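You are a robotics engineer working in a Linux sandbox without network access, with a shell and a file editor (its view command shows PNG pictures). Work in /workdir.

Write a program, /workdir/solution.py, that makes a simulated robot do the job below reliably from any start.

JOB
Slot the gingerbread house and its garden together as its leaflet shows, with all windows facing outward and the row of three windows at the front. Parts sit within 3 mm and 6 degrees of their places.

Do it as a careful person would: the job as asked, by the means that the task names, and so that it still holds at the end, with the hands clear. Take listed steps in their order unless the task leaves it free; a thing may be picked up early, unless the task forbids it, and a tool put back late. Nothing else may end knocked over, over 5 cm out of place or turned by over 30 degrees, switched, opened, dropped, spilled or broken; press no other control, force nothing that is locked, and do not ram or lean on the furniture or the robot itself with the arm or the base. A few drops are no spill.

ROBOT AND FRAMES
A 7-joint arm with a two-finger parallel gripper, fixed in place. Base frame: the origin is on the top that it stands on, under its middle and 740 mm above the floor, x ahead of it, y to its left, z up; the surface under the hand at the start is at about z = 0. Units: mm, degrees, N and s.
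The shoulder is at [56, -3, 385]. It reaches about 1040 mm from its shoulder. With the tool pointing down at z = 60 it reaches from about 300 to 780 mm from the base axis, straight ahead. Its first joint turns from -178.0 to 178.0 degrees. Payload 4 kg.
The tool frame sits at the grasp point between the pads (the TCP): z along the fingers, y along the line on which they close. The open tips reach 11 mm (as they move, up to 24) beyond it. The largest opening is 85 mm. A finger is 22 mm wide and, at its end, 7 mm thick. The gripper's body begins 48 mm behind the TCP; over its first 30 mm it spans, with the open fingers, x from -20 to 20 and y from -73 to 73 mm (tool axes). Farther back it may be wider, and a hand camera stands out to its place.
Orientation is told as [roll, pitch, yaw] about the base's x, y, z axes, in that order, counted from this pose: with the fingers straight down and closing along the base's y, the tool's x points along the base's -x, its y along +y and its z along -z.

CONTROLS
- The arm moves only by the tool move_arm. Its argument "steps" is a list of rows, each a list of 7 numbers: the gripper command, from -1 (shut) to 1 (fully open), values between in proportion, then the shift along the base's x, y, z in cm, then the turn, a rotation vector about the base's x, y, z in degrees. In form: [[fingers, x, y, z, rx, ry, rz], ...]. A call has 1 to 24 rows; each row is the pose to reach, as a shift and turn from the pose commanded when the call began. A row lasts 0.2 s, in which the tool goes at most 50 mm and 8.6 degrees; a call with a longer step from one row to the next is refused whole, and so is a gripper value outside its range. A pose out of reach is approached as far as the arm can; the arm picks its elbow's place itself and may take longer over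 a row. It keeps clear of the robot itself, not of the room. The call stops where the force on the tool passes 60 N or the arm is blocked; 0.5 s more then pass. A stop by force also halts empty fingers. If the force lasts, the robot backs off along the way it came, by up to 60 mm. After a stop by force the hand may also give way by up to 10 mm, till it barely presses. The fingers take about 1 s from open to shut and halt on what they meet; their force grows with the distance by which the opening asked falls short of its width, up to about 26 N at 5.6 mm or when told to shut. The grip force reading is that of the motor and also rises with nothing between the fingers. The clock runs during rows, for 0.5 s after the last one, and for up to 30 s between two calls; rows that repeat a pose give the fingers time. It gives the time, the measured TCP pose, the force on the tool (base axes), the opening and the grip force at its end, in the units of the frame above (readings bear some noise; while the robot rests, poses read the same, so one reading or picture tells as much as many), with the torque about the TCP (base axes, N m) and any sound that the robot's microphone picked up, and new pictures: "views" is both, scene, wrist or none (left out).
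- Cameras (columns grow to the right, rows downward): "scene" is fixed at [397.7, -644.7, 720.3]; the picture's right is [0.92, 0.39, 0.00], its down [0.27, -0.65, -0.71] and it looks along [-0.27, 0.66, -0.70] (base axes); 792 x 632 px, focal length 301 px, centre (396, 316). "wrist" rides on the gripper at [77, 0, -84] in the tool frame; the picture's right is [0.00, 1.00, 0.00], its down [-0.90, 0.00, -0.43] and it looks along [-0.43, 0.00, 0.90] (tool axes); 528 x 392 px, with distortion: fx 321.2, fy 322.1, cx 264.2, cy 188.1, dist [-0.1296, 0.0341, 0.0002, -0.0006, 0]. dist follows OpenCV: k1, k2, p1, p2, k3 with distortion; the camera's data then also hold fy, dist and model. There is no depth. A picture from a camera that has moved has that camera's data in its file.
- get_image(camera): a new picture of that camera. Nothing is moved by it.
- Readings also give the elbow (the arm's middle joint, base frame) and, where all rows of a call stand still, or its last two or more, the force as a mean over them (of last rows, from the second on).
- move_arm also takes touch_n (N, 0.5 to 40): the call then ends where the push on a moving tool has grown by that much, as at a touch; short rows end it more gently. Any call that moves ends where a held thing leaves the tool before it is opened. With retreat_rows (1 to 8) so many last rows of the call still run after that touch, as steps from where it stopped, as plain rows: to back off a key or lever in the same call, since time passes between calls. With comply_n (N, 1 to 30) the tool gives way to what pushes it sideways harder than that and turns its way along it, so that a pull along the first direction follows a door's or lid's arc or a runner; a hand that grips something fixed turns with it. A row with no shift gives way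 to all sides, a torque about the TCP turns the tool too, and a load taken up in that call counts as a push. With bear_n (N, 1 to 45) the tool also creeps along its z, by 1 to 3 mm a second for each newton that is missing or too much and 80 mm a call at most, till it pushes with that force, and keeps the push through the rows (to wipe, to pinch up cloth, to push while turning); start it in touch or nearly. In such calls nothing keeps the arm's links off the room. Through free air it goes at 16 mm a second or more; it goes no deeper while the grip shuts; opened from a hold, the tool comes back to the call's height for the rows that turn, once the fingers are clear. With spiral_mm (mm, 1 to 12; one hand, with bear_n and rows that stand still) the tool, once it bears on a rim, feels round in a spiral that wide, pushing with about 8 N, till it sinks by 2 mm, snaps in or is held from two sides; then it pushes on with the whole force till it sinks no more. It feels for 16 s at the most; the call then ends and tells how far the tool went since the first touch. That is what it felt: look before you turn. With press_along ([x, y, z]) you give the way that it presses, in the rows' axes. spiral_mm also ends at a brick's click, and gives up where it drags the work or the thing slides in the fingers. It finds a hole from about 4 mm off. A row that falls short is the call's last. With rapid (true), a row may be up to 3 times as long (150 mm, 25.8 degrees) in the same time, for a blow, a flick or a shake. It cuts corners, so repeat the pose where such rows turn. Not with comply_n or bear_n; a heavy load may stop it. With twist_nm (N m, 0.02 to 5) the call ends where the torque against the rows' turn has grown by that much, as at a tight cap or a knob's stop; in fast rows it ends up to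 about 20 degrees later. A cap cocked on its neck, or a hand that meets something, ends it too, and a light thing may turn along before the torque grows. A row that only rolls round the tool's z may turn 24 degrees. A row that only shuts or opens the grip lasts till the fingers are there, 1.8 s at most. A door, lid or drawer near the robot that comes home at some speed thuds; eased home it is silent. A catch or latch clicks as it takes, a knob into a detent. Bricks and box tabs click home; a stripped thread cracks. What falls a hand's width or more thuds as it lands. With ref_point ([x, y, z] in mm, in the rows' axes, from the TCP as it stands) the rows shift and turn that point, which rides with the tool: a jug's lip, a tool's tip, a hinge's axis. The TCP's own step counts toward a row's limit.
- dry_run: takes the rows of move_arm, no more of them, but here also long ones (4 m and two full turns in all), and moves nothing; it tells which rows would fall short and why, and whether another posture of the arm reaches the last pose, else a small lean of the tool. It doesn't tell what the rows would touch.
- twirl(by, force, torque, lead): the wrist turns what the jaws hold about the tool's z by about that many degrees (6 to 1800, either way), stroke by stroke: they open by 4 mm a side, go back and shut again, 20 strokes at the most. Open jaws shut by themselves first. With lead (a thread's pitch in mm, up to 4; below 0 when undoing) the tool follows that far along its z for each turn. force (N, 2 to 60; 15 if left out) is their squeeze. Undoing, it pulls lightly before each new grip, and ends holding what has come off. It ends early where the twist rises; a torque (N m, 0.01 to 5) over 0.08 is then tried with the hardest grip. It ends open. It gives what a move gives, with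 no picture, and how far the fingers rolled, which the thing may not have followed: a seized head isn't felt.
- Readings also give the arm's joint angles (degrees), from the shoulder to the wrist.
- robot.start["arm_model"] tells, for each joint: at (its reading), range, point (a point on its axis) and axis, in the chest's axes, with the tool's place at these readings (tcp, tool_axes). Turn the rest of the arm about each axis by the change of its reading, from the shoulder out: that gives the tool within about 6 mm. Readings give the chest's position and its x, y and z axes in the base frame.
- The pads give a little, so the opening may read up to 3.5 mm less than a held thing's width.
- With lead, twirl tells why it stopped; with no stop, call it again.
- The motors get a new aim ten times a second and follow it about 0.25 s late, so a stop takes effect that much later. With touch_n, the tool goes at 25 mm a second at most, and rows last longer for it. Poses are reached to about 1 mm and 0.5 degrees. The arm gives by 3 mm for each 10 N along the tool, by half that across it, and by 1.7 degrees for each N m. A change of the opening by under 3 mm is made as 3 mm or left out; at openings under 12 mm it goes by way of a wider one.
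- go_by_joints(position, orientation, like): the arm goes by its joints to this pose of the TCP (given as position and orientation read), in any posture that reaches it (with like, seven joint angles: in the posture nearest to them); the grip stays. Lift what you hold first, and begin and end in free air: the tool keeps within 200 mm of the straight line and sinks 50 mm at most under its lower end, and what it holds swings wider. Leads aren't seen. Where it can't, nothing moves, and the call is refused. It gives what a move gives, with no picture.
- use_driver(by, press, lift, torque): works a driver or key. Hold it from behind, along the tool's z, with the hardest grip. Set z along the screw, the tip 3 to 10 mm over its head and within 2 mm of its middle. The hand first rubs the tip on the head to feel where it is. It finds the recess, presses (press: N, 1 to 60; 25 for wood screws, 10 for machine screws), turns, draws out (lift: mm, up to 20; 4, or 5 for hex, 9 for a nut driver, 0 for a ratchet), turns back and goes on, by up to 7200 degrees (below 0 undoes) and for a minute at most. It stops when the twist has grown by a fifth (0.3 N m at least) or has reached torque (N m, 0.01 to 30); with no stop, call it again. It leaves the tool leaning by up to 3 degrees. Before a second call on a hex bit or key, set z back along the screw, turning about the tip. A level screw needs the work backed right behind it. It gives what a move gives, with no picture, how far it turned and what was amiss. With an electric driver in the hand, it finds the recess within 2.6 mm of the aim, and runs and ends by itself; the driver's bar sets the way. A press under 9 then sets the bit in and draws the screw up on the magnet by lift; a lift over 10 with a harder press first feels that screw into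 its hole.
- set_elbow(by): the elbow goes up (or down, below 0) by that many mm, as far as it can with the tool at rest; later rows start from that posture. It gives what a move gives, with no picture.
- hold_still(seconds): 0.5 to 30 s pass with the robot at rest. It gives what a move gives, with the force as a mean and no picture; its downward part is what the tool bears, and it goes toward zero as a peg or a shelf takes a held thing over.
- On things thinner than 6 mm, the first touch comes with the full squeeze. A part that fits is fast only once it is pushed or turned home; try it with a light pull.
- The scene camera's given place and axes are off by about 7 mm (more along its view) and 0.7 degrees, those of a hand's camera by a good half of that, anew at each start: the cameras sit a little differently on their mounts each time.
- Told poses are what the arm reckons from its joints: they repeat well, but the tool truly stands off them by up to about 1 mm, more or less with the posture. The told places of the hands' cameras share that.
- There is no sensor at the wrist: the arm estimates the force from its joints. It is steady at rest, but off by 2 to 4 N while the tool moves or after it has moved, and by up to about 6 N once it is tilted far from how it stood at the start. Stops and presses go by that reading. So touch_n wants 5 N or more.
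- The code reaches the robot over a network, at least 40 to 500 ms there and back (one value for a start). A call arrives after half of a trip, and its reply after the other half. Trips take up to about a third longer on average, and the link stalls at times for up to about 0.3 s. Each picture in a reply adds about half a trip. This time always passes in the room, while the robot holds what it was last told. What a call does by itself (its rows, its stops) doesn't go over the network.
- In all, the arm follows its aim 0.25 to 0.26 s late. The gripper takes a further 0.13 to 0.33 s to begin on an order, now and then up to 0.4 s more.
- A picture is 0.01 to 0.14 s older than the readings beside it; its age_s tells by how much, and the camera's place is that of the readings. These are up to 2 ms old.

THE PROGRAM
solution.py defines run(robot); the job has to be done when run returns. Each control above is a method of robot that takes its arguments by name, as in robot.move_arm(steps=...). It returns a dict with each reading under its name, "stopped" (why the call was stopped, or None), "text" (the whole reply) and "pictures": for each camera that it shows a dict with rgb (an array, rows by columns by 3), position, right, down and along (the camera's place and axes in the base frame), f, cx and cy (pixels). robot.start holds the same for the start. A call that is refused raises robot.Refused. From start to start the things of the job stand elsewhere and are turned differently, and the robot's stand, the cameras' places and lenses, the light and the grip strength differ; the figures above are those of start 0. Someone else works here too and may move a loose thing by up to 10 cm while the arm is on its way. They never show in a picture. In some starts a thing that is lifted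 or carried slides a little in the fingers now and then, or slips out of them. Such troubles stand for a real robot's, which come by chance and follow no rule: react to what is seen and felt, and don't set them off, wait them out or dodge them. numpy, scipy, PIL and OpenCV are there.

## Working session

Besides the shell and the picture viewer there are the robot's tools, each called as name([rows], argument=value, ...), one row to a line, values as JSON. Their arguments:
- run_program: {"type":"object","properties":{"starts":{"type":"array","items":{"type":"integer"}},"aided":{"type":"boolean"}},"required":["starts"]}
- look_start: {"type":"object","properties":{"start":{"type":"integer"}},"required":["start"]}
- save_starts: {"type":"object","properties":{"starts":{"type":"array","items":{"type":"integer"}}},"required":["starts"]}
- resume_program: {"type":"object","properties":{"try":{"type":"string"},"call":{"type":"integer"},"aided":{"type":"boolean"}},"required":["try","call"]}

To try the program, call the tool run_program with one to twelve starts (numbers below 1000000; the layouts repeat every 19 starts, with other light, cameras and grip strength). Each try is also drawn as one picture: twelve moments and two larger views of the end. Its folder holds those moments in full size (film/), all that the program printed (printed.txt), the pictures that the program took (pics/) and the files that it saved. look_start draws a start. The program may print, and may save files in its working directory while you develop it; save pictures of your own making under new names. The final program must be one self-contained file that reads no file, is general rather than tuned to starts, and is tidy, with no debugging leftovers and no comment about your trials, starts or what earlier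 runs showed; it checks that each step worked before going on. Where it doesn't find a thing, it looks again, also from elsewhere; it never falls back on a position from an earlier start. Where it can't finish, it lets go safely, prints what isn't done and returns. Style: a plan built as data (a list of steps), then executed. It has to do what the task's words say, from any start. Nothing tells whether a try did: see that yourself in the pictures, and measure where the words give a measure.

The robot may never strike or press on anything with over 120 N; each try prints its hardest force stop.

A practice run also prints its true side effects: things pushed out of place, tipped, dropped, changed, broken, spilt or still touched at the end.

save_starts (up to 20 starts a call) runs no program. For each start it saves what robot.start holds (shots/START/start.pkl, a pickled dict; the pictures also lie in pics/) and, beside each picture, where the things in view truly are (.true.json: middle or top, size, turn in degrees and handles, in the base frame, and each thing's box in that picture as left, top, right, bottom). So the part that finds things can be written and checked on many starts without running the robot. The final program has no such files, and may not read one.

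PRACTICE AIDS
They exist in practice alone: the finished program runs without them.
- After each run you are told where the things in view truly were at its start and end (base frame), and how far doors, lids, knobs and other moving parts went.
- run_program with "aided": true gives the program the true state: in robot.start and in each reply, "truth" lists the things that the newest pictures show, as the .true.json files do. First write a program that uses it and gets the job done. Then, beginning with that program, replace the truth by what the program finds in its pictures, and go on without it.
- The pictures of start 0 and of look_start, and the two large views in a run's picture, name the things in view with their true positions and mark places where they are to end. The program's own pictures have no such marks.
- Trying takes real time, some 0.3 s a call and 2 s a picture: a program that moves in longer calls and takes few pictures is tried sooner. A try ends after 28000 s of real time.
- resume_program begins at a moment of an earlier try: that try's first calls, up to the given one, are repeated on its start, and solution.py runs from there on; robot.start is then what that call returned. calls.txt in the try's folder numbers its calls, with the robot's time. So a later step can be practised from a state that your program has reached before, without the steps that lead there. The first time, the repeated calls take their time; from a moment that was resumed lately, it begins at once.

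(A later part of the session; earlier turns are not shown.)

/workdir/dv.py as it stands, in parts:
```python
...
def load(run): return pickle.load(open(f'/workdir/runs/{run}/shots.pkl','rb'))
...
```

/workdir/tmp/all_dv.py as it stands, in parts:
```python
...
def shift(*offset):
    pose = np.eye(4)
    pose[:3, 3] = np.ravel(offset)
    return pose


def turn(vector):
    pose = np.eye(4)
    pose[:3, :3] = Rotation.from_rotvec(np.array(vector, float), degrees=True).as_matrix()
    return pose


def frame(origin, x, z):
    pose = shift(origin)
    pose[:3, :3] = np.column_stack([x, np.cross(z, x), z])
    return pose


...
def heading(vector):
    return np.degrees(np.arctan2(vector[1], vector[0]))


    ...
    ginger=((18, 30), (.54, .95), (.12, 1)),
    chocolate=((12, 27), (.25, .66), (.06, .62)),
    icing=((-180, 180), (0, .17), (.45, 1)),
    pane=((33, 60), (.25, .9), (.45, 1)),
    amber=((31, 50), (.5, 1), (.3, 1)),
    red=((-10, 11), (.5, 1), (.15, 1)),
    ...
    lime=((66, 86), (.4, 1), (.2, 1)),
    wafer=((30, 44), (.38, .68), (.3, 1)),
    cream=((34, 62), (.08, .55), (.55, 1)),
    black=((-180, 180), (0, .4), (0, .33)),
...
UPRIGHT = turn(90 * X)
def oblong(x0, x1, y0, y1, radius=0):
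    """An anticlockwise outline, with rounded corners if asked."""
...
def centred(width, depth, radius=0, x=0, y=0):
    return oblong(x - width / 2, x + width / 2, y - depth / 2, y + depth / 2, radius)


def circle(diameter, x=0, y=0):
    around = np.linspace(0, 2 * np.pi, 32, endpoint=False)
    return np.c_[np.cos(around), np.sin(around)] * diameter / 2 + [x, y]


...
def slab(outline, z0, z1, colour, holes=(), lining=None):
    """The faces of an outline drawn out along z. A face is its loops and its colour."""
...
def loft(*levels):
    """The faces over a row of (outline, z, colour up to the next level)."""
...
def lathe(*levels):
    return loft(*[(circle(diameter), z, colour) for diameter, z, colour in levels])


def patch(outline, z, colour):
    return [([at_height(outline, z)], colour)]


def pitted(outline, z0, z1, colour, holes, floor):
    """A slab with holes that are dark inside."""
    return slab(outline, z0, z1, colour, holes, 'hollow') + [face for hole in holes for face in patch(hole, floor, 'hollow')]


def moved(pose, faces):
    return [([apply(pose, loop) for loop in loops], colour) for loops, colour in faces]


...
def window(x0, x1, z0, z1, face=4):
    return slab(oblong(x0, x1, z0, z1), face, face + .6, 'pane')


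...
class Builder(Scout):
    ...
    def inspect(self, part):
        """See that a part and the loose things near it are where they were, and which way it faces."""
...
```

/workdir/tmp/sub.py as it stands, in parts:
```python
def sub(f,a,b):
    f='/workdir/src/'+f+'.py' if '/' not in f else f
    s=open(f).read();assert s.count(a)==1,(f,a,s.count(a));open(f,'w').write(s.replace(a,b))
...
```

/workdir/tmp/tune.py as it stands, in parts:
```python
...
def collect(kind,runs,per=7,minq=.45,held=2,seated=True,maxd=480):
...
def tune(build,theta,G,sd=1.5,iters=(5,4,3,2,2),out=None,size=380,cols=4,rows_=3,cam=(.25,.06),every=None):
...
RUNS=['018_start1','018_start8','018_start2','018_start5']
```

```bash
cd /workdir && cat dv.py tmp/tune.py tmp/tg.py tmp/dev_tail.py tmp/sub.py build.sh
```

```text
import sys,pickle,numpy as np,time,json,os
np.set_printoptions(precision=2,suppress=True,linewidth=160)
import glob
open('/workdir/tmp/all_dv.py','w').write(''.join(open(f'/workdir/src/{n}.py').read() for n in 'a_frames b_shapes c_vision c_search d_parts e_arm f_room g_scout h_builder'.split()))
exec(compile(open('/workdir/tmp/all_dv.py').read(),'/workdir/tmp/all_dv.py','exec'))
def load(run): return pickle.load(open(f'/workdir/runs/{run}/shots.pkl','rb'))
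def P(x,y,z,yaw): return shift(x,y,z)@turn(yaw*Z)
def show(T): return np.r_[T[:3,3],Rotation.from_matrix(T[:3,:3]).as_euler('xyz',degrees=True)]
def draw(view,items,others=(),sc=3,crop=True,size=None):
    im=cv2.resize(((view.rgb/255)**.8*255).astype('u1'),None,fx=sc,fy=sc,interpolation=cv2.INTER_CUBIC);allp=[]
    for shape,pose in items:
        d=due_edges(view,shape,pose,list(others)+[i for i in items if i[1] is not pose])
        if not d: continue
        off,w=find_edges(view,*d[1:5],3);ok=(w*(abs(off)<1.2)).max(1)>.2
        for p,k in zip(d[1],ok): cv2.circle(im,tuple(np.round(((p+.5)*sc-.5)*8).astype(int)),10,(0,255,0) if k else (255,0,255),-1,cv2.LINE_AA,3)
        allp+=list(d[1])
    if crop and allp:
        a=np.array(allp);c=(a.min(0)+a.max(0))/2;h=(a.max(0)-a.min(0)).max()/2+12
        im=cv2.getRectSubPix(im,(int(2*h*sc),)*2,tuple(c*sc))
    if size: im=cv2.resize(im,(size,size) if crop else (size,int(size*392/528)),interpolation=cv2.INTER_AREA if im.shape[1]>size else cv2.INTER_CUBIC)
    return im[::-1,::-1]
def sheet(ims,out,cols=3):
    h=max(i.shape[0] for i in ims);w=max(i.shape[1] for i in ims);o=np.zeros((h*((len(ims)+cols-1)//cols),w*cols,3),'u1')
    for k,i in enumerate(ims): o[k//cols*h:k//cols*h+i.shape[0],k%cols*w:k%cols*w+i.shape[1]]=i
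    cv2.imwrite(out,o[...,::-1])
class Run:
    def __init__(s,name):
        s.name=name;s.S=load(name);d=pickle.load(open(f'/workdir/runs/{name}/fits.pkl','rb'));s.__dict__.update(d);s._v={}
    def view(s,i):
        if i not in s._v: s._v[i]=View(s.S[i],s.mount)
        return s._v[i]
    def sel(s,by=None,kind=None,shot=None,single=False):
        return [f for f in s.fits if (by is None or f['by']==by) and (kind is None or f['kind']==kind) and (shot is None or shot in f['shots']) and (not single or len(f['shots'])==1)]
    def others(s,f): return [(SHAPES[k],p) for k,p in f['others']]
    def refit(s,f,**k):
        a=dict(views=[s.view(i) for i in f['shots']],shape=SHAPES[f['kind']],start=f['start'],spread=f['spread'],others=s.others(f),spans=f['spans'],prior=f['prior']);a.update(k);return fit(**a)
    def draw(s,f,i=0,size=300,pose=None,crop=True,sc=4):
        im=draw(s.view(f['shots'][i]),[(SHAPES[f['kind']],f['pose'] if pose is None else pose)],s.others(f),sc=sc,size=size,crop=crop).copy()
        cv2.putText(im,f"{s.name[-3:]}#{f['shots'][i]} e{f['e']:.2f} c{f['c']:.2f}",(2,14),0,.5,(255,255,0),1,cv2.LINE_AA);return im
def crop(R,f,i=0,pose=None,sc=4,pad=14,w=None):
    v=R.view(f['shots'][i]);S=SHAPES[f['kind']];pose=f['pose'] if pose is None else pose
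    im=draw(v,[(S,pose)],R.others(f),sc=sc,crop=False)[::-1,::-1]
    p=v.project(apply(pose,S.point));p=p[v.shows(p)] if v.shows(p).any() else p
    lo=np.maximum(p.min(0)-pad,0);hi=np.minimum(p.max(0)+pad,v.size)
    if w: c=(lo[0]+hi[0])/2;lo[0]=max(0,c-w/2);hi[0]=min(v.size[0],c+w/2)
    im=im[int(lo[1]*sc):int(hi[1]*sc),int(lo[0]*sc):int(hi[0]*sc)][::-1,::-1].copy()
    cv2.putText(im,f"{R.name[9:]}#{f['shots'][i]} {f['q']:.2f}",(2,14),0,.5,(255,255,0),1,cv2.LINE_AA);return im
def true_of(R,shot,name,near):
    c=[t for t in R.S[shot].get('truth',[]) if name in t['name']]
    return min(c,key=lambda t:norm(np.array(t['centre'])-near)) if c else None
def raw(R,sh,x0,x1,y0,y1,sc=4,grid=10):
    im=R.S[sh]['pictures']['wrist']['rgb'][y0:y1,x0:x1,:3]
    im=cv2.resize(((im/255)**.75*255).astype('u1'),None,fx=sc,fy=sc,interpolation=cv2.INTER_NEAREST if sc>4 else cv2.INTER_CUBIC)[::-1,::-1].copy()
    if grid:
        for x in range(0,im.shape[1],grid*sc): im[::6,x]=(0,255,255)
    cv2.putText(im,f"{R.name[9:]}#{sh}",(2,14),0,.5,(255,255,0),1,cv2.LINE_AA);return im
def whole(R,sh,sc=2,box=None):
    F=[f for f in R.fits if f['shots']==[sh]];last={}
    for f in F:
        key=(f['kind'],tuple(np.round(f['pose'][:3,3]/25)))
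        if f['by']=='fit_held':
            key=f['kind']
            if key in last and last[key]['spans']==(2,2): continue
        last[key]=f
    v=R.view(sh);im=cv2.resize(((v.rgb/255)**.8*255).astype('u1'),None,fx=sc,fy=sc,interpolation=cv2.INTER_CUBIC)
    for f in last.values():
        d=due_edges(v,SHAPES[f['kind']],f['pose'],R.others(f))
        if not d: continue
        off,w=find_edges(v,*d[1:5],3);ok=(w*(abs(off)<1.2)).max(1)>.2
        for p,k in zip(d[1],ok): cv2.circle(im,tuple(np.round(((p+.5)*sc-.5)*8).astype(int)),8,(0,255,0) if k else (255,0,255),-1,cv2.LINE_AA,3)
    im=im[::-1,::-1]
    if box: im=im[int(box[2]*sc):int(box[3]*sc),int(box[0]*sc):int(box[1]*sc)]
    im=im.copy();cv2.putText(im,f"{R.name[9:]}#{sh} "+' '.join(f"{f['kind'][:5]}{f['q']:.2f}" for f in last.values()),(2,14),0,.5,(255,255,0),1,cv2.LINE_AA);return im
exec(open('/workdir/dv.py').read())
_se=Shape._strew_edges
def _se2(self,edges):
    _se(self,edges);self.a=np.array([e[0] for e in edges]);self.b=np.array([e[1] for e in edges])
Shape._strew_edges=_se2
def collect(kind,runs,per=7,minq=.45,held=2,seated=True,maxd=480):
    G=[]
    for name in runs:
        R=Run(name)
        if os.path.exists(f'/workdir/runs/{name}/mount2.pkl'): R.mount=pickle.load(open(f'/workdir/runs/{name}/mount2.pkl','rb'))
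        groups=[];H={}
        for f in R.sel(kind=kind):
            if f['q']<minq or f['n']<20: continue
            if f['by']=='fit_held':
                if f['spans']==(2,2): H[f['shots'][0]]=f
                continue
            st=f['by']!='settle'
            if st and not seated: continue
            for g in groups:
                if g['st']==st and norm((g['pose']-f['pose'])[:2,3])<5: break
            else: g=dict(pose=f['pose'],views={},st=st);groups.append(g)
            if len(f['shots'])==1 and not st: g['pose']=f['pose']
            for sh in f['shots']: g['views'][sh]=f
        for g in groups:
            if not g['st'] and not any(norm(np.array(t['centre'])-apply(upright(kind,g['pose']),SHAPES[kind].middle))<4 for s in R.S[:22] for t in s.get('truth',[])) and kind not in('crown','lamp','pillar_box'): continue
            mid=apply(g['pose'],SHAPES[kind].middle);eye={sh:(tool_pose(R.S[sh])@R.mount)[:3,3] for sh in g['views']}
            eye={k:e for k,e in eye.items() if norm(e-mid)<maxd};ch=[]
            while eye and len(ch)<per:
                k=max(eye,key=lambda k:min([norm(unit(eye[k]-mid)-c) +.1 for _,c in ch]+[1])/norm(eye[k]-mid)**.7);ch.append((k,unit(eye.pop(k)-mid)))
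            if len(ch)<2: continue
            rack=KINDS[kind].holder
            G.append(dict(views=[R.view(k) for k,_ in ch],others=[R.others(g['views'][k]) for k,_ in ch],pose=g['pose'] if g['st'] else upright(kind,g['pose']),
                spread=(2,2,1,.5,.3,1) if g['st'] else (3,3,.3,.7 if rack else .05,.7 if kind=='lamp' else .05,5),tag=[f'{name[9:]}#{k}' for k,_ in ch]))
        ks=sorted(H);ks=[k for k in ks if k-1 not in H or k-2 not in H]
        for k in ks[:2*held]: G.append(dict(views=[R.view(k)],others=[R.others(H[k])],pose=H[k]['pose'],spread=(1,1,1,.5,.5,.5),tag=[f'{name[9:]}#{k}h']))
        R.S=None
    print(kind,len(G),'groups',sum(len(g['views']) for g in G),'views');return G
def tune(build,theta,G,sd=1.5,iters=(5,4,3,2,2),out=None,size=380,cols=4,rows_=3,cam=(.25,.06),every=None):
    names=list(theta);th=np.array([theta[k] for k in names],float);th0=th.copy()
    V=[v for g in G for v in g['views']];nv=len(V);D=np.zeros((nv,6));cams=[v.camera.copy() for v in V]
    priors=[g['pose'].copy() for g in G];nt,ng=len(th),6*len(G)
    for span in iters:
        sh=Shape(build(**dict(zip(names,th))));dP=[]
        share=((sh.point-sh.a[sh.edge])*(sh.b-sh.a)[sh.edge]).sum(1)/((sh.b-sh.a)[sh.edge]**2).sum(1)
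        for k in range(nt):
            t=th.copy();t[k]+=.05;s2=Shape(build(**dict(zip(names,t))));assert len(s2.a)==len(sh.a),names[k]
            sw=norm(s2.a-sh.a)>norm(s2.b-sh.a);a2=np.where(sw[:,None],s2.b,s2.a);b2=np.where(sw[:,None],s2.a,s2.b)
            dP.append((a2[sh.edge]+share[:,None]*(b2-a2)[sh.edge]-sh.point)/.05)
        n=nt+ng+6*nv+1;rows=[];vi=0
        for gi,g in enumerate(G):
            pose=g['pose']
            for v,others in zip(g['views'],g['others']):
                d=due_edges(v,sh,pose,others)
                if d:
                    idx,pix,ac=d[:3];m=lambda W:((v.project(W)-pix)*ac).sum(1)/.01;W=apply(pose,sh.point[idx])
                    J=[m(apply(pose,sh.point[idx]+.01*dP[k][idx])) for k in range(nt)]+[m(apply(pose@motion(e),sh.point[idx])) for e in np.eye(6)*.01]+[m(apply(v.camera@inv(motion(e))@inv(v.camera),W)) for e in np.eye(6)*.01]+[d[5]]
                    col=np.r_[np.arange(nt),nt+6*gi+np.arange(6),nt+ng+6*vi+np.arange(6),n-1]
                    cnt=np.bincount(sh.edge[idx])[sh.edge[idx]]/2+.5
                    rows.append((np.array(J).T,col,.04+cnt*.04,*find_edges(v,*d[1:5],span)))
                vi+=1
        st=np.r_[np.full(nt,sd**-2.),np.concatenate([np.array(g['spread'],float)**-2 for g in G]),np.tile(np.repeat(cam,3)**-2.,nv),100]
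        pull=st*np.r_[th0-th,np.concatenate([six_of(inv(g['pose'])@p) for g,p in zip(G,priors)]),-D.ravel(),0];x=np.zeros(n)
        for width in np.geomspace(span/2,.5,10):
            A=np.diag(st);B=pull.copy();res=[]
            for J,col,var,off,w in rows:
                miss=off-(J@x[col])[:,None];b=w/(1+(miss/width)**2/3)**3;b/=b.sum(1,keepdims=True)+.06
                A[np.ix_(col,col)]+=J.T@(J*(b.sum(1)/var)[:,None]);B[col]+=J.T@((b*off).sum(1)/var);res+=list(abs(miss)[np.arange(len(b)),b.argmax(1)])
            x=np.linalg.solve(A,B)
        th+=x[:nt];D+=x[nt+ng:-1].reshape(-1,6)
        for gi,g in enumerate(G): g['pose']=g['pose']@motion(x[nt+6*gi:][:6])
        for v,c,d in zip(V,cams,D): v.camera=c@motion(d)
    sg=np.sqrt(np.diag(np.linalg.inv(A)))
    print(' '.join(f'{k}={t:.2f}({s:.2f})' for k,t,s in zip(names,th,sg)))
    print('med res',np.median(res).round(3),'silh',x[-1].round(2),'z',np.array([g['pose'][2,3] for g in G if len(g['views'])>1]),'cam',D.std(0))
    sh=Shape(build(**dict(zip(names,th))))
    if out:
        L=[(v,g,o,t) for g in G for v,o,t in zip(g['views'],g['others'],g['tag'])];L=L[::every or max(1,len(L)//(cols*rows_))][:cols*rows_];ims=[]
        for v,g,o,t in L:
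            im=draw(v,[(sh,g['pose'])],o,sc=5,size=size).copy();cv2.putText(im,t,(2,14),0,.5,(255,255,0),1,cv2.LINE_AA);ims.append(im)
        sheet(ims,out,cols)
    for v,c in zip(V,cams): v.camera=c
    return sh
RUNS=['018_start1','018_start8','018_start2','018_start5']
exec(open('/workdir/tmp/tune.py').read())
def build(W=66,hk=61,c1=4,c1z=5.7,c2=3,c2z=4,hi=53,nz=36,bx=44,ev=129.5,sl=37.5,s0=9.3,s1=23.7,th=11.7,tc=2.3,td=2.3,tcz=2.3,tdz=2.3,ax=6,top=179,ac=1.5,acz=1.5,t=4):
    d=np.array([-np.cos(np.radians(sl)),np.sin(np.radians(sl))]);n=np.array([d[1],-d[0]]);E=np.array([bx,ev]);p=lambda s,h:tuple(E+s*d+h*n)
    half=[(24,0),(25,1),(25,11.5),(W,11.5),(W,hk-c1z),(W-c1,hk),(hi+c2,hk),(hi,hk-c2z),(hi,nz),(bx,nz),(bx,ev),p(s0,0),p(s0,th-tcz),p(s0+tc,th),p(s1-td,th),p(s1,th-tdz),p(s1,0),(ax,ev+(bx-ax)*np.tan(np.radians(sl))),(ax,top-acz),(ax-ac,top)]
    return moved(UPRIGHT,slab(mirrored(half),-t,t,'ginger'))
import inspect
th={k:v.default for k,v in inspect.signature(build).parameters.items()}
G=collect('gable',RUNS,per=6,held=1)
src=open('/workdir/src/c_vision.py').read();i=src.index('def find_edges');src=src[i:src.index('def colour_share')]
for gam in (1,1.5,2.2):
    exec(src.replace("    gradient = gaussian_filter1d(profile, 1.4, axis=1, order=1, mode='nearest') * 2\n",f"    level=profile.mean((1,2),keepdims=True)+5;profile=(profile/level)**{gam}*level/{gam}\n    gradient = gaussian_filter1d(profile, 1.4, axis=1, order=1, mode='nearest') * 2\n"))
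    print('gamma',gam);tune(build,th,[dict(g) for g in G],iters=(5,3,2,2))


# ---- development wrapper
import pickle as _p, time as _t, sys as _s, traceback as _tb
np.set_printoptions(precision=2,suppress=True,linewidth=200)
_FITS=[];_NAME={id(s):k for k,s in SHAPES.items()};_B=[None]
class Rec:
    def __init__(s,r): s.r=r;s.start=r.start;s.Refused=r.Refused;s.shots=[];s.log=[]
    def __getattr__(s,n):
        def f(**k):
            try: o=getattr(s.r,n)(**k)
            except s.r.Refused as e: _log('  refused',n,str(e)[:80]);raise
            if 'wrist' in (o.get('pictures') or {}): o['shot']=len(s.shots);s.shots.append(o)
            if o.get('stopped'): _log('  STOP',n,o['stopped'][:90],o['wrist_force'],o['width'],o['grasp_force'])
            s.log.append((n,k,{a:b for a,b in o.items() if a not in('pictures','truth')}))
            return o
        return f
_LOG=open('dev.txt','w',buffering=1)
def _log(*a):
    r=_B[0].arm.robot if _B[0] else None
    print(f"[{len(r.log)}|{len(r.shots)-1}|{_B[0].arm.reply['time_s']:.0f}]" if r else '',*a,file=_LOG)
_vi=View.__init__
def _vinit(s,reply,mount): _vi(s,reply,mount);s.shot=reply.get('shot',-1)
View.__init__=_vinit
_fit=fit
def fit(views,shape,start,spread,others=(),spans=(8,3),prior=None):
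    f=_fit(views,shape,start,spread,others,spans,prior)
    fr=_s._getframe(1)
    while fr.f_code.co_name.startswith('<'): fr=fr.f_back
    _FITS.append(dict(by=fr.f_code.co_name,shots=[v.shot for v in views],kind=_NAME[id(shape)],start=start,spread=spread,others=[(_NAME[id(a)],b) for a,b in others],spans=spans,prior=prior,pose=f.pose,q=f.quality,e=f.edges,c=f.colours,n=f.count,cov=f.spread))
    return f
def _wrap(cls,name,after):
    old=getattr(cls,name)
    def new(s,*a,**k):
        n=len(_FITS);t=_t.process_time()
        try: o=old(s,*a,**k)
        except Trouble as e: _log(' !',name,e,[(f['kind'],round(f['q'],2)) for f in _FITS[n:][-5:]]);raise
        after(s,a,o,_FITS[n:],_t.process_time()-t);return o
    setattr(cls,name,new)
_q=lambda F:' '.join(f"{f['kind'][:5]}{f['q']:.2f}/{f['n']}" for f in F)
_wrap(Scout,'calibrate',lambda s,a,o,F,t:_log('calib',six_of(inv(told_mount(s.arm.robot.start))@s.mount),place_of(s.base.pose),sum(f['q']>.5 and f['n']>200 for f in F[len(F)//2:])))
_wrap(Scout,'search',lambda s,a,o,F,t:_log('search',a[0],' '.join(f'{f.quality:.2f}{place_of(f.pose).round().astype(int).tolist()}'.replace(' ','') for f in o[:3]),f'{t:.1f}s'))
_wrap(Scout,'track',lambda s,a,o,F,t:_log('  track',_q(F),six_of(inv(F[0]['start'])@F[0]['pose'])))
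_wrap(Builder,'see_held',lambda s,a,o,F,t:_log('  held',_q(F[:1]),six_of(inv(F[0]['start'])@F[0]['pose']),'F',s.arm.reply['grasp_force'],s.arm.reply['width'],*(['SLID' if o else 'best',round(max(f['q'] for f in F[1:]),2),six_of(inv(F[0]['start'])@max(F[1:],key=lambda f:f['q'])['pose'])] if len(F)>1 else [])))
_wrap(Builder,'pick',lambda s,a,o,F,t:_log('  firm',[six_of(inv(f['start'])@f['pose']) for f in F if f['by']=='fit_held'][0]))
_wrap(Builder,'squeeze',lambda s,a,o,F,t:_log('  squeeze',a[0].width-s.arm.opening,s.arm.reply['grasp_force'],s.arm.reply['width']))
_wrap(Builder,'see_seat',lambda s,a,o,F,t:_log('  seat',_q(F),'off',six_of(inv(o)@s.held.pose) if s.held else '','hosts',six_of(inv(s.base.pose@a[0].seat)@o)[[0,1,2,5]],'W',s.arm.reply['wrist_force']))
_wrap(Builder,'release',lambda s,a,o,F,t:_log('PLACED',a[0].name,_q(F[-1:]),six_of(inv(s.base.pose@a[0].seat)@s.placed[a[0].name].pose)))
_wrap(Builder,'choose',lambda s,a,o,F,t:_log('choose',a[0].name,f'{o.cost:.1f}','tilt',round(angle(o.grasp[:3,2],-Z)*np.sign(-o.grasp[2,0])),o.hold.width,place_of(o.part.pose),f'{t:.1f}s'))
_tc=trim_contrast
def trim_contrast(*a):
    c=_tc(*a);_log('  trim',round(c,2));return c
_init=Builder.__init__
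def _binit(s,r): _init(s,r);_B[0]=s
Builder.__init__=_binit
_as=Builder.assemble
def _asm(s,step):
    if not set(step.hosts)<=set(s.placed): return
    try: _as(s,step)
    except Trouble as e: _log('SKIP',step.name,e);print('SKIP',step.name,e)
Builder.assemble=_asm
_run=run
def run(robot):
    r=Rec(robot);t=_t.time()
    try: _run(r)
    except Exception: _tb.print_exc(file=_s.stdout)
    b=_B[0];print('placed',len(b.placed),'calls',len(r.log),'pics',len(r.shots),'sim',b.arm.reply['time_s'],'real',round(_t.time()-t),'cpu',round(_t.process_time()))
    _p.dump(r.shots,open('shots.pkl','wb'));_p.dump(r.log,open('log.pkl','wb'))
    _p.dump(dict(mount=b.mount,fits=_FITS,things=[(t.kind,t.pose) for t in b.room.things],placed={k:t.pose for k,t in b.placed.items()}),open('fits.pkl','wb'))
def sub(f,a,b):
    f='/workdir/src/'+f+'.py' if '/' not in f else f
    s=open(f).read();assert s.count(a)==1,(f,a,s.count(a));open(f,'w').write(s.replace(a,b))
def between(f,a,b,new):
    f='/workdir/src/'+f+'.py' if '/' not in f else f
    s=open(f).read();assert s.count(a)==1,(f,a,s.count(a));i=s.index(a);j=s.index(b,i+1);open(f,'w').write(s[:i]+new+s[j:])
#!/bin/bash
# build.sh [dev [extra]]
cd /workdir
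cat src/a_frames.py src/b_shapes.py src/c_vision.py src/c_search.py src/d_parts.py src/e_arm.py src/f_room.py src/g_scout.py src/h_builder.py > tmp/all.py
cp tmp/all.py solution.py
if [ -n "$1" ]; then cat tmp/dev_tail.py >> solution.py; fi
if [ -n "$2" ]; then echo "$2" >> solution.py; fi
python -m pyflakes tmp/all.py 2>/dev/null; python -c "compile(open('solution.py').read(),'s','exec')"
```

View /workdir/pics/v1.png

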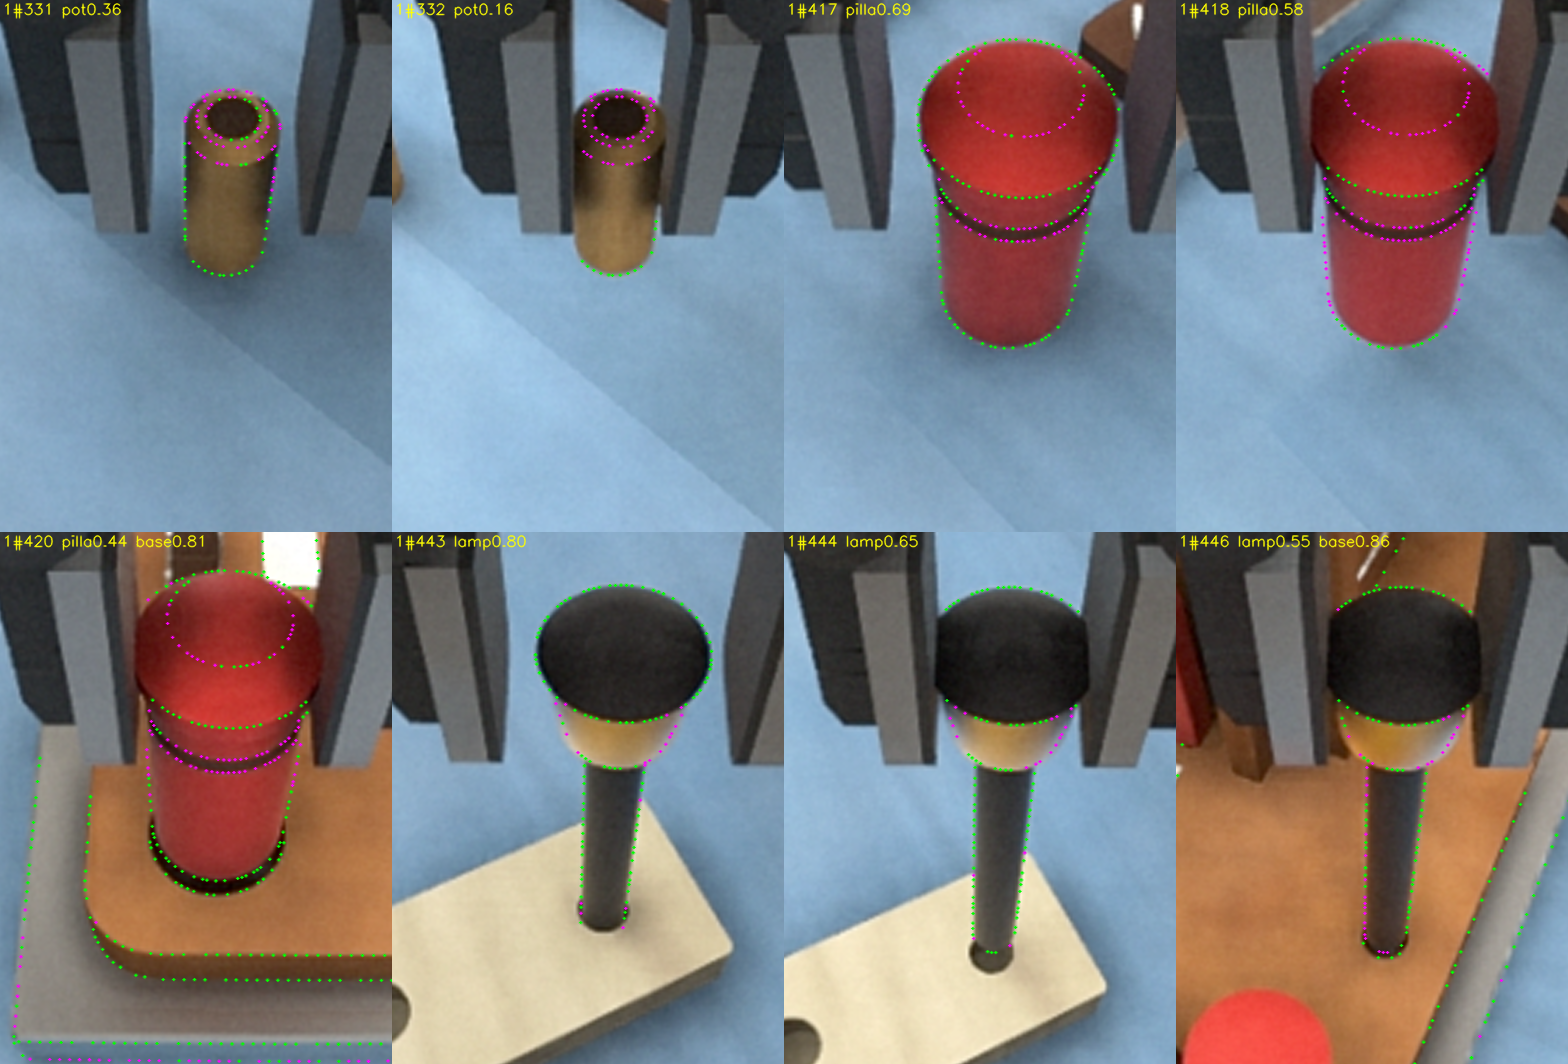

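```bash
cd /workdir && cat > tmp/tr.py <<'E'
exec(open('/workdir/tmp/tune.py').read())
import inspect
def T(kind,build,out,**k):
    th={k:v.default for k,v in inspect.signature(build).parameters.items()}
    G=collect(kind,RUNS,**k);return tune(build,th,G,iters=(5,4,3,2,2),out=out)
def pot(d0=9,z0=1.5,d=12,z1=28.5,top=30,dt=9,hole=6.8):
    return lathe((d0,0,'wafer'),(d,z0,'wafer'),(d,z1,'wafer'),(dt,top,'wafer'))+patch(circle(hole),top+.05,'hollow')
def pil(d0=18.6,z0=1.7,d=22,b0=34,b1=37,db=22.4,z2=42,dc=25,z3=43,z4=46,d5=15,z5=51,top=52):
    return lathe((d0,0,'red'),(d,z0,'red'),(d,b0-.1,'black'),(db,b0,'black'),(db,b1,'black'),(d,b1+.1,'red'),(d,z2,'red'),(dc,z3,'red'),(dc,z4,'red'),(d5,z5,'red'),(2,top,'red'))
def lamp(d0=7,z0=1,d=9,z1=75,d2=14.7,z2=77.4,d3=20.5,z3=92.5,d4=22,z4=93,top=100):
    return lathe((d0,0,'black'),(d,z0,'black'),(d,z1,'amber'),(d2,z2,'amber'),(d3,z3,'black'),(d4,z4,'black'),(1,top,'black'))
if __name__=='__main__':
    T('pot',pot,'pics/t_pot.png',minq=.1,held=3)
    T('pillar_box',pil,'pics/t_pil.png',minq=.3,held=3)
    T('lamp',lamp,'pics/t_lamp.png',minq=.3,held=3)
E
time python tmp/tr.py; python - <<'E'
import pickle,json,glob
for f in sorted(glob.glob('/workdir/shots/1/pics/*.true.json'))[:2]:
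    d=json.load(open(f))
    for t in (d if isinstance(d,list) else d.get('things',d)): print(t.get('name'),t.get('centre') or t.get('middle'),t.get('size'))
E
```

```text
pot 17 groups 63 views
d0=8.79(0.35) z0=1.76(0.16) d=12.05(0.03) z1=28.83(0.14) top=30.50(0.14) dt=6.35(0.03) hole=6.52(0.02)
med res 0.134 silh -0.11 z [ 0.42  0.12  0.16  0.04 -0.03  0.12 -0.18 -0.17] cam [0.12 0.14 0.11 0.05 0.04 0.01]
pillar_box 14 groups 35 views
d0=18.60(1.50) z0=0.13(0.22) d=21.56(0.05) b0=33.40(0.19) b1=37.00(1.50) db=22.36(0.05) z2=42.00(1.50) dc=25.06(0.04) z3=41.96(0.19) z4=45.54(0.18) d5=13.94(0.30) z5=50.65(0.20) top=52.00(1.50)
med res 0.219 silh -0.2 z [ 0.92  0.3   0.74 -0.79] cam [0.24 0.24 0.19 0.06 0.05 0.01]
lamp 8 groups 28 views
d0=7.00(1.50) z0=1.45(0.63) d=8.72(0.05) z1=74.62(0.27) d2=17.01(0.08) z2=78.93(0.24) d3=21.93(0.05) z3=93.17(0.22) d4=21.89(0.21) z4=93.17(0.23) top=99.95(0.24)
med res 0.093 silh -0.1 z [5.48 5.17 5.01 4.73] cam [0.09 0.09 0.07 0.02 0.02 0.01]
gingerbread base [454.0, -160.0, 12.0] [254.0, 254.0, 24.0]
gingerbread gable [39.0, -328.0, 95.0] [132.0, 8.0, 179.0]
gingerbread gable [146.0, -215.0, 95.0] [132.0, 8.0, 179.0]
gingerbread front wall [106.0, -395.0, 60.0] [148.0, 8.0, 109.0]
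gingerbread back wall [216.0, -279.0, 60.0] [148.0, 8.0, 109.0]
gingerbread roof [573.0, 61.0, 14.0] [160.0, 80.0, 27.0]
chimney stack [641.0, -13.0, 15.0] [27.0, 31.0, 29.0]
wafer chimney pot [691.0, 23.0, 15.0] [12.0, 12.0, 30.0]
biscuit railing [212.0, -523.0, 24.0] [50.0, 8.0, 38.0]
gingerbread roof [507.0, 157.0, 14.0] [160.0, 80.0, 27.0]
chimney stack [709.0, -71.0, 15.0] [27.0, 31.0, 29.0]
wafer chimney pot [722.0, 66.0, 15.0] [12.0, 12.0, 30.0]
biscuit railing [281.0, -450.0, 24.0] [50.0, 8.0, 38.0]
iced biscuit door [350.0, -377.0, 39.0] [28.0, 8.0, 68.0]
gingerbread bay window [714.0, 140.0, 28.0] [38.0, 20.0, 56.0]
tree trunk biscuit [189.0, -438.0, 43.0] [54.0, 8.0, 76.0]
gingerbread base [454.0, -160.0, 12.0] [254.0, 254.0, 24.0]
gingerbread gable [39.0, -328.0, 95.0] [132.0, 8.0, 179.0]
gingerbread gable [146.0, -215.0, 95.0] [132.0, 8.0, 179.0]
gingerbread front wall [106.0, -395.0, 60.0] [148.0, 8.0, 109.0]
gingerbread back wall [216.0, -279.0, 60.0] [148.0, 8.0, 109.0]
gingerbread roof [573.0, 61.0, 14.0] [160.0, 80.0, 27.0]
chimney stack [641.0, -13.0, 15.0] [27.0, 31.0, 29.0]
wafer chimney pot [691.0, 23.0, 15.0] [12.0, 12.0, 30.0]
biscuit railing [212.0, -523.0, 24.0] [50.0, 8.0, 38.0]
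gingerbread roof [507.0, 157.0, 14.0] [160.0, 80.0, 27.0]
chimney stack [709.0, -71.0, 15.0] [27.0, 31.0, 29.0]
wafer chimney pot [722.0, 66.0, 15.0] [12.0, 12.0, 30.0]
biscuit railing [281.0, -450.0, 24.0] [50.0, 8.0, 38.0]
iced biscuit door [350.0, -377.0, 39.0] [28.0, 8.0, 68.0]
gingerbread bay window [714.0, 140.0, 28.0] [38.0, 20.0, 56.0]
tree trunk biscuit [189.0, -438.0, 43.0] [54.0, 8.0, 76.0]
real	0m18.033s
user	0m25.397s
sys	0m0.726s
```

```bash
cd /workdir && python - <<'E'
import cv2,numpy as np
a=[cv2.imread(f'pics/t_{k}.png')[:760] for k in('pot','pil','lamp')]
cv2.imwrite('pics/v1.png',np.vstack([x[:380*(2 if i<2 else 1)] for i,x in enumerate(a)]))
E
python - <<'E'
exec(open('/workdir/dv.py').read())
seen={}
for n in ['018_start1','018_start8']:
    S=load(n)
    for s in S:
        for t in s.get('truth',[]):
            seen.setdefault(t['name'],t)
for k,t in seen.items(): print({a:b for a,b in t.items() if a not in('box','boxes')})
E
```

```text
{'name': 'gingerbread base', 'centre': [454.0, -160.0, 12.0], 'size': [254.0, 254.0, 24.0], 'yaw': 49.0, 'tilt': 0, 'foot_top_z': [0.0, 24.0]}
{'name': 'gingerbread gable', 'centre': [39.0, -328.0, 95.0], 'size': [132.0, 8.0, 179.0], 'yaw': 47.0, 'tilt': 0, 'foot_top_z': [5.0, 184.0]}
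{'name': 'gingerbread front wall', 'centre': [106.0, -395.0, 60.0], 'size': [148.0, 8.0, 109.0], 'yaw': 47.0, 'tilt': 0, 'foot_top_z': [5.0, 114.0]}
{'name': 'gingerbread back wall', 'centre': [216.0, -279.0, 60.0], 'size': [148.0, 8.0, 109.0], 'yaw': 47.0, 'tilt': 0, 'foot_top_z': [5.0, 114.0]}
{'name': 'gingerbread roof', 'centre': [573.0, 61.0, 14.0], 'size': [160.0, 80.0, 27.0], 'yaw': 45.0, 'tilt': 0, 'foot_top_z': [0.0, 27.0]}
{'name': 'chimney stack', 'centre': [641.0, -13.0, 15.0], 'size': [27.0, 31.0, 29.0], 'yaw': 53.0, 'tilt': 0, 'foot_top_z': [0.0, 29.0]}
{'name': 'wafer chimney pot', 'centre': [691.0, 23.0, 15.0], 'size': [12.0, 12.0, 30.0], 'yaw': -28.0, 'tilt': 0, 'foot_top_z': [0.0, 30.0]}
{'name': 'biscuit railing', 'centre': [212.0, -523.0, 24.0], 'size': [50.0, 8.0, 38.0], 'yaw': 47.0, 'tilt': 0, 'foot_top_z': [5.0, 43.0]}
{'name': 'iced biscuit door', 'centre': [350.0, -377.0, 39.0], 'size': [28.0, 8.0, 68.0], 'yaw': 47.0, 'tilt': 0, 'foot_top_z': [5.0, 73.0]}
{'name': 'gingerbread bay window', 'centre': [714.0, 140.0, 28.0], 'size': [38.0, 20.0, 56.0], 'yaw': -160.0, 'tilt': 0, 'foot_top_z': [0.0, 56.0]}
{'name': 'tree trunk biscuit', 'centre': [189.0, -438.0, 43.0], 'size': [54.0, 8.0, 76.0], 'yaw': 47.0, 'tilt': 0, 'foot_top_z': [5.0, 81.0]}
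```

View /workdir/pics/v1.png

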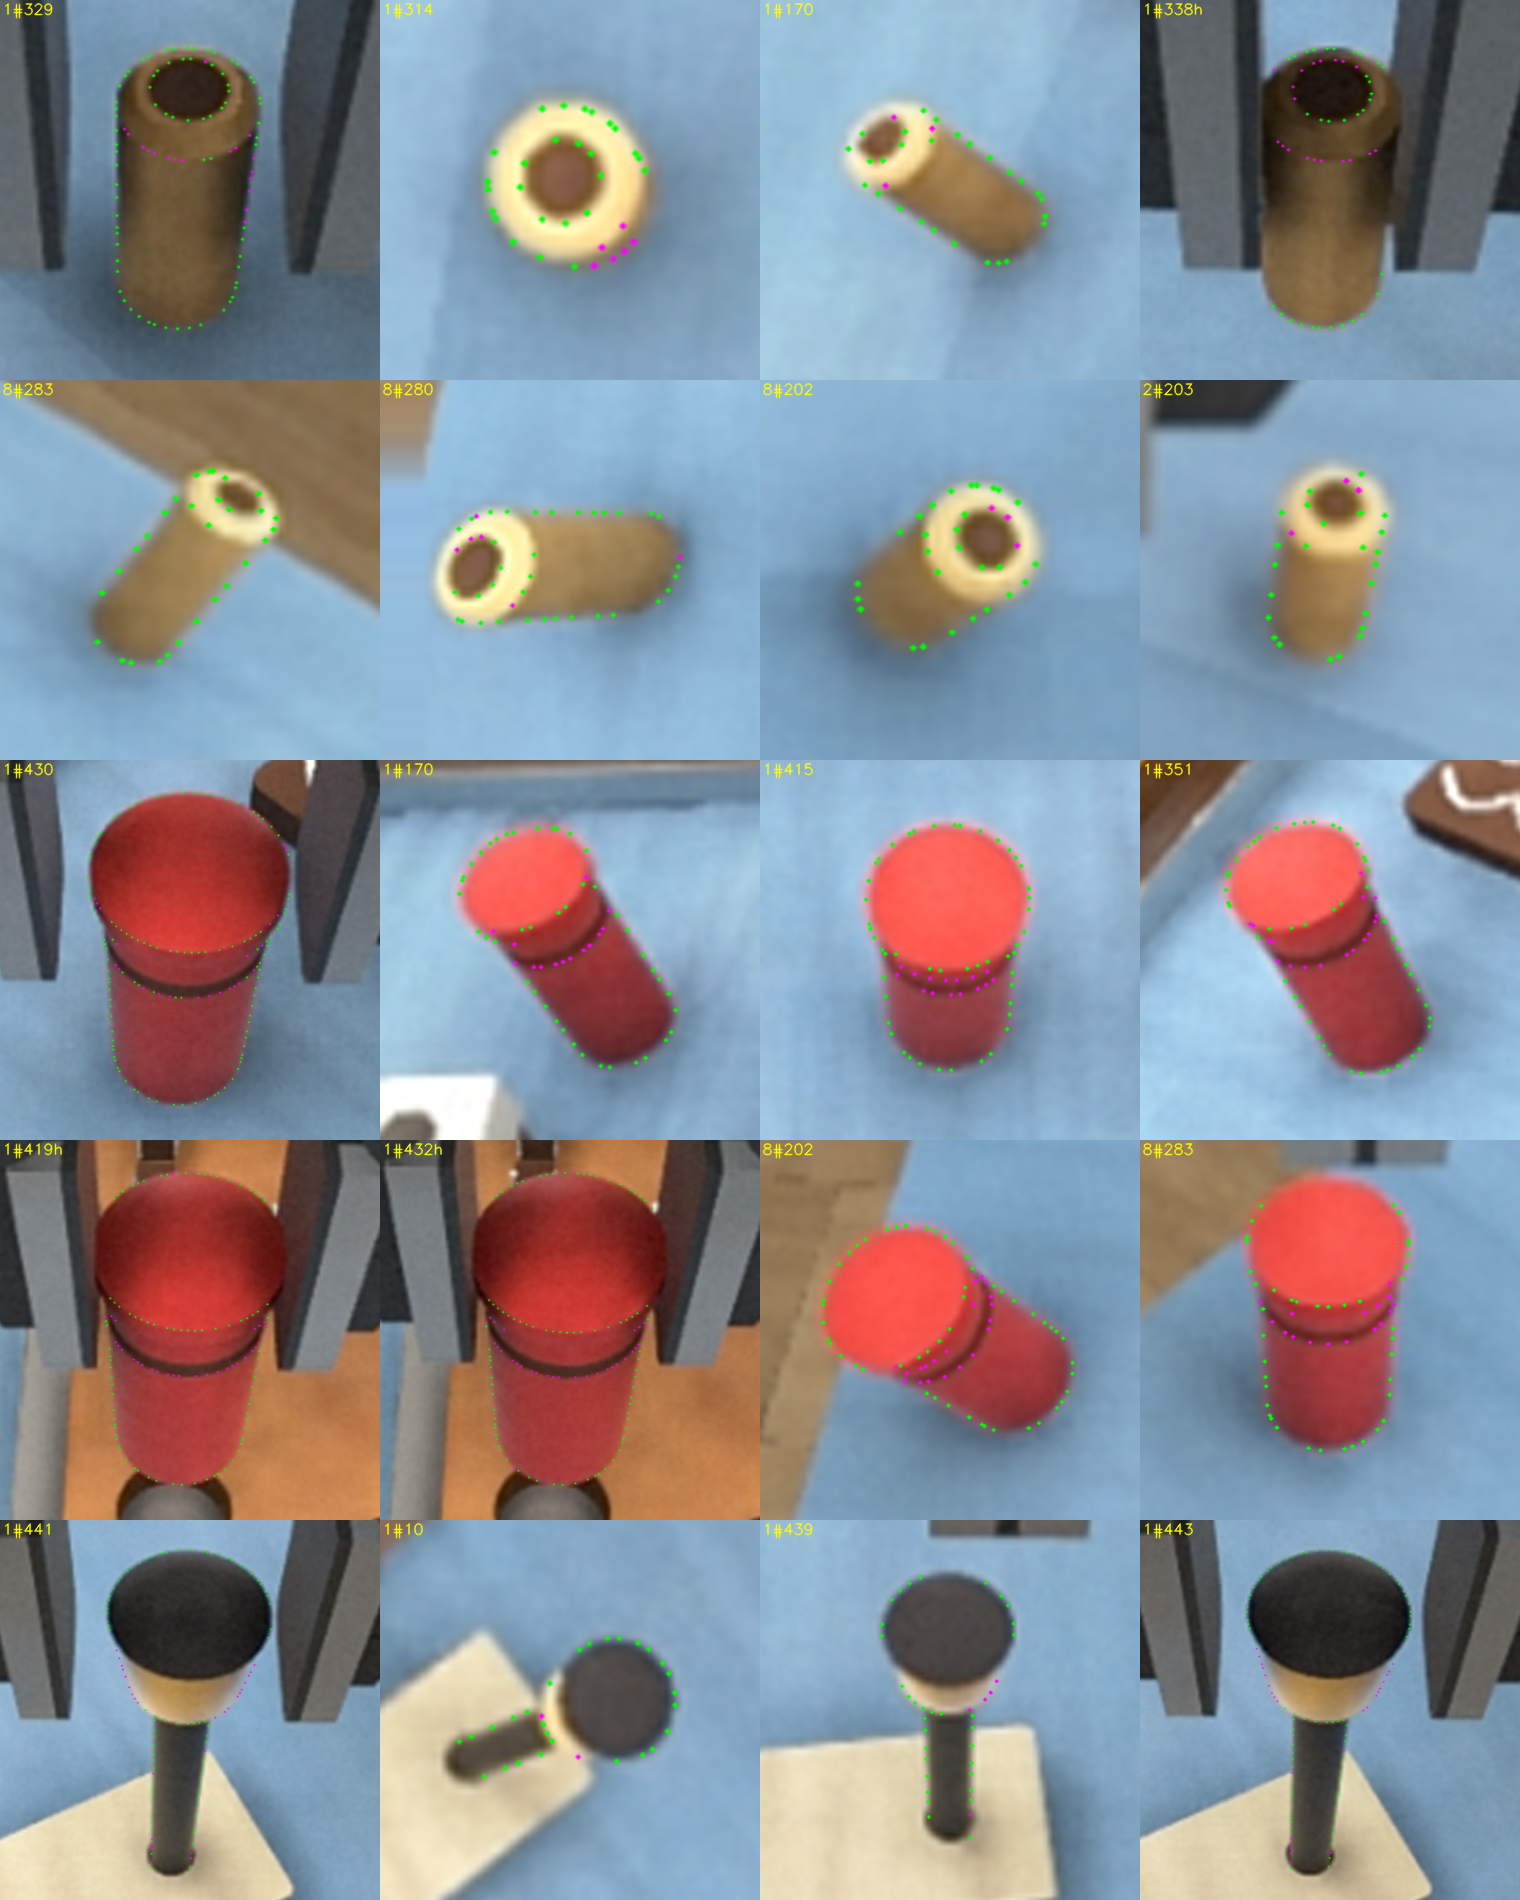

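```bash
cd /workdir && python - <<'E'
exec(open('tmp/sub.py').read())
sub('b_shapes',"amber=((31, 50), (.5, 1), (.3, 1))","amber=((25, 52), (.12, 1), (.3, 1))")
sub('b_shapes',"wafer=((30, 44), (.38, .68), (.3, 1))","wafer=((30, 44), (.38, .75), (.15, 1))")
sub('b_shapes',"cream=((34, 62), (.08, .55), (.55, 1))","cream=((30, 62), (.1, .72), (.12, 1))")
E
cat > tmp/tr2.py <<'E'
exec(open('/workdir/tmp/tr.py').read().split('def pot')[0])
def pot(d0=9,z0=1.5,d=12,z1=28.5,top=30,hole=6.6):
    return lathe((d0,0,'wafer'),(d,z0,'wafer'),(d,z1,'cream'),(9,top,'cream'))+patch(circle(hole),top+.1,'chocolate')
def pil(d0=19,z0=1.5,d=22,b0=34,b1=37,db=22.4,dc=25,z3=44,d4=21,z4=47,d5=13,z5=50):
    return lathe((d0,0,'red'),(d,z0,'red'),(d,b0-.1,'hollow'),(db,b0,'hollow'),(db,b1,'hollow'),(d,b1+.1,'red'),(d,z3-.2,'red'),(dc,z3,'red'),(d4,z4,'red'),(d5,z5,'red'),(2,z5+1.5,'red'))
def lamp(z0=1,d=9,z1=75,d2=14.7,d3=20,z3=92.5,d4=22,top=100):
    return lathe((7,0,'black'),(d,z0,'black'),(d,z1,'amber'),(d2,z1+.1,'amber'),(d3,z3,'black'),(d4,z3+.1,'black'),(1,top,'black'))
def stack(a=24,b=28,z1=18,A=27.1,B=31.1,top=29,hole=12.8,r=2.2):
    return slab(centred(a,b,2),0,z1,'ginger')+pitted(centred(A,B,r),z1,top,'icing',[circle(hole)],18.1)
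def bay(a=38,b=20,r=1.5,c=1,z1=53,top=56,w=16.5,w0=21.4,w1=47.3,pr=.6):
    body=centred(a,b,r)
    return loft((centred(a-2*c,b-2*c,.5),0,'ginger'),(body,c,'ginger'),(body,z1,'icing'),(body,top,'icing'))+moved(UPRIGHT,slab(oblong(-w,w,w0,w1),b/2,b/2+pr,'pane'))
def roof(W=80,y0=-42,y1=29,r=4,tw=39,ty=38.3,t=8,hx=54,hw=10,hd=16,hy=0,bw=36,b0=35.5,b1=39.4,bh=9.6,d0=-21.4,d1=17.5,ay=-8.4,az=26.8,dw=16,ww=11.6,w0=3.3,w1=19.6):
    outline = oblong(-W, W, y0, y1, r)
    outline = np.r_[outline[:5], [(tw, y1), (tw, ty), (-tw, ty), (-tw, y1)], outline[5:]]
    outline = oblong(-W, W, y0, y1, r);outline = np.r_[outline[:5], [(tw, y1), (tw, ty), (-tw, ty), (-tw, y1)], outline[5:]]
    faces = slab(outline, 0, t, 'chocolate', [centred(hw, hd, x=x,y=hy) for x in (-hx, hx)])
    faces += slab(oblong(-bw, bw, b0, b1), t, bh, 'icing')
    faces += moved(frame((0, 0, 0), Y, X), slab(np.array([(d0, t), (d1, t), (ay, az)]), -dw, dw, 'ginger'))
    return faces + moved(shift(0, d0, t) @ turn(heading((ay-d0,az-t)) * X), window(-ww, ww, w0, w1, 0))
import sys
for k in sys.argv[1:]:
    T({'pil':'pillar_box'}.get(k,k),globals()[k],f'pics/t_{k}.png',minq=.1 if k=='pot' else .35,held=2,seated=k not in('pot',))
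E
(OMP_NUM_THREADS=1 python tmp/tr2.py pot pil lamp stack > tmp/o1.txt 2>&1 &  OMP_NUM_THREADS=1 python tmp/tr2.py bay roof > tmp/o2.txt 2>&1; wait); cat tmp/o1.txt tmp/o2.txt
python - <<'E'
import cv2,numpy as np
a=[cv2.imread(f'/workdir/pics/t_{k}.png') for k in('stack','bay','roof')]
cv2.imwrite('/workdir/pics/v1.png',np.vstack([a[0][:380],a[1][:380],a[2][:760]]))
E
```

```text
pot 16 groups 62 views
d0=9.09(0.36) z0=1.56(0.16) d=12.10(0.03) z1=28.70(0.14) top=30.30(0.14) hole=6.52(0.02)
med res 0.149 silh -0.15 z [ 0.41  0.13  0.12  0.07  0.04  0.16 -0.24 -0.1 ] cam [0.13 0.14 0.12 0.04 0.04 0.01]
pillar_box 12 groups 33 views
d0=19.00(1.50) z0=0.72(0.23) d=21.21(0.05) b0=33.46(0.19) b1=37.01(1.50) db=22.06(0.05) dc=24.79(0.04) z3=45.52(0.18) d4=24.55(0.08) z4=45.90(0.19) d5=13.39(0.30) z5=50.81(0.20)
med res 0.19 silh 0.08 z [ 0.96  0.44  0.9  -1.05] cam [0.24 0.25 0.24 0.06 0.06 0.01]
lamp 8 groups 28 views
z0=0.90(0.49) d=8.74(0.05) z1=78.78(0.24) d2=16.91(0.07) d3=21.92(0.05) z3=93.24(0.22) d4=21.60(0.26) top=100.04(0.23)
med res 0.097 silh -0.11 z [5.45 5.12 5.04 4.9 ] cam [0.09 0.07 0.06 0.02 0.01 0.01]
stack 20 groups 60 views
a=23.93(0.04) b=27.99(0.04) z1=18.12(0.02) A=27.31(0.03) B=31.33(0.03) top=29.02(0.02) hole=12.73(0.01) r=2.39(0.04)
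med res 0.127 silh -0.05 z [ 0.5   0.43  0.09  0.06  0.23  0.01 -0.    0.03] cam [0.08 0.09 0.07 0.02 0.02 0.01]
bay 14 groups 27 views
a=38.08(0.07) b=19.84(0.05) r=1.54(0.05) c=2.30(0.25) z1=53.64(0.19) top=55.67(0.19) w=16.42(0.08) w0=20.95(0.25) w1=46.92(0.25) pr=1.02(0.03)
med res 0.172 silh 0.15 z [-0.06 -0.31 -0.03 -0.22] cam [0.04 0.11 0.11 0.03 0.02 0.01]
roof 12 groups 30 views
W=80.05(0.03) y0=-42.22(0.31) y1=29.04(0.31) r=4.00(0.04) tw=38.92(0.02) ty=38.38(0.31) t=7.89(0.02) hx=54.02(0.02) hw=9.92(0.02) hd=16.01(0.03) hy=-0.04(0.31) bw=36.27(0.03) b0=35.60(0.31) b1=39.61(0.31) bh=9.34(0.03) d0=-21.39(0.31) d1=17.69(0.31) ay=-8.13(0.31) az=26.80(0.04) dw=15.80(0.01) ww=11.64(0.02) w0=3.26(0.03) w1=19.62(0.03)
med res 0.202 silh -0.1 z [ 0.54  0.31  0.25  0.28 -0.03  0.02] cam [0.11 0.08 0.12 0.02 0.03 0.02]
```

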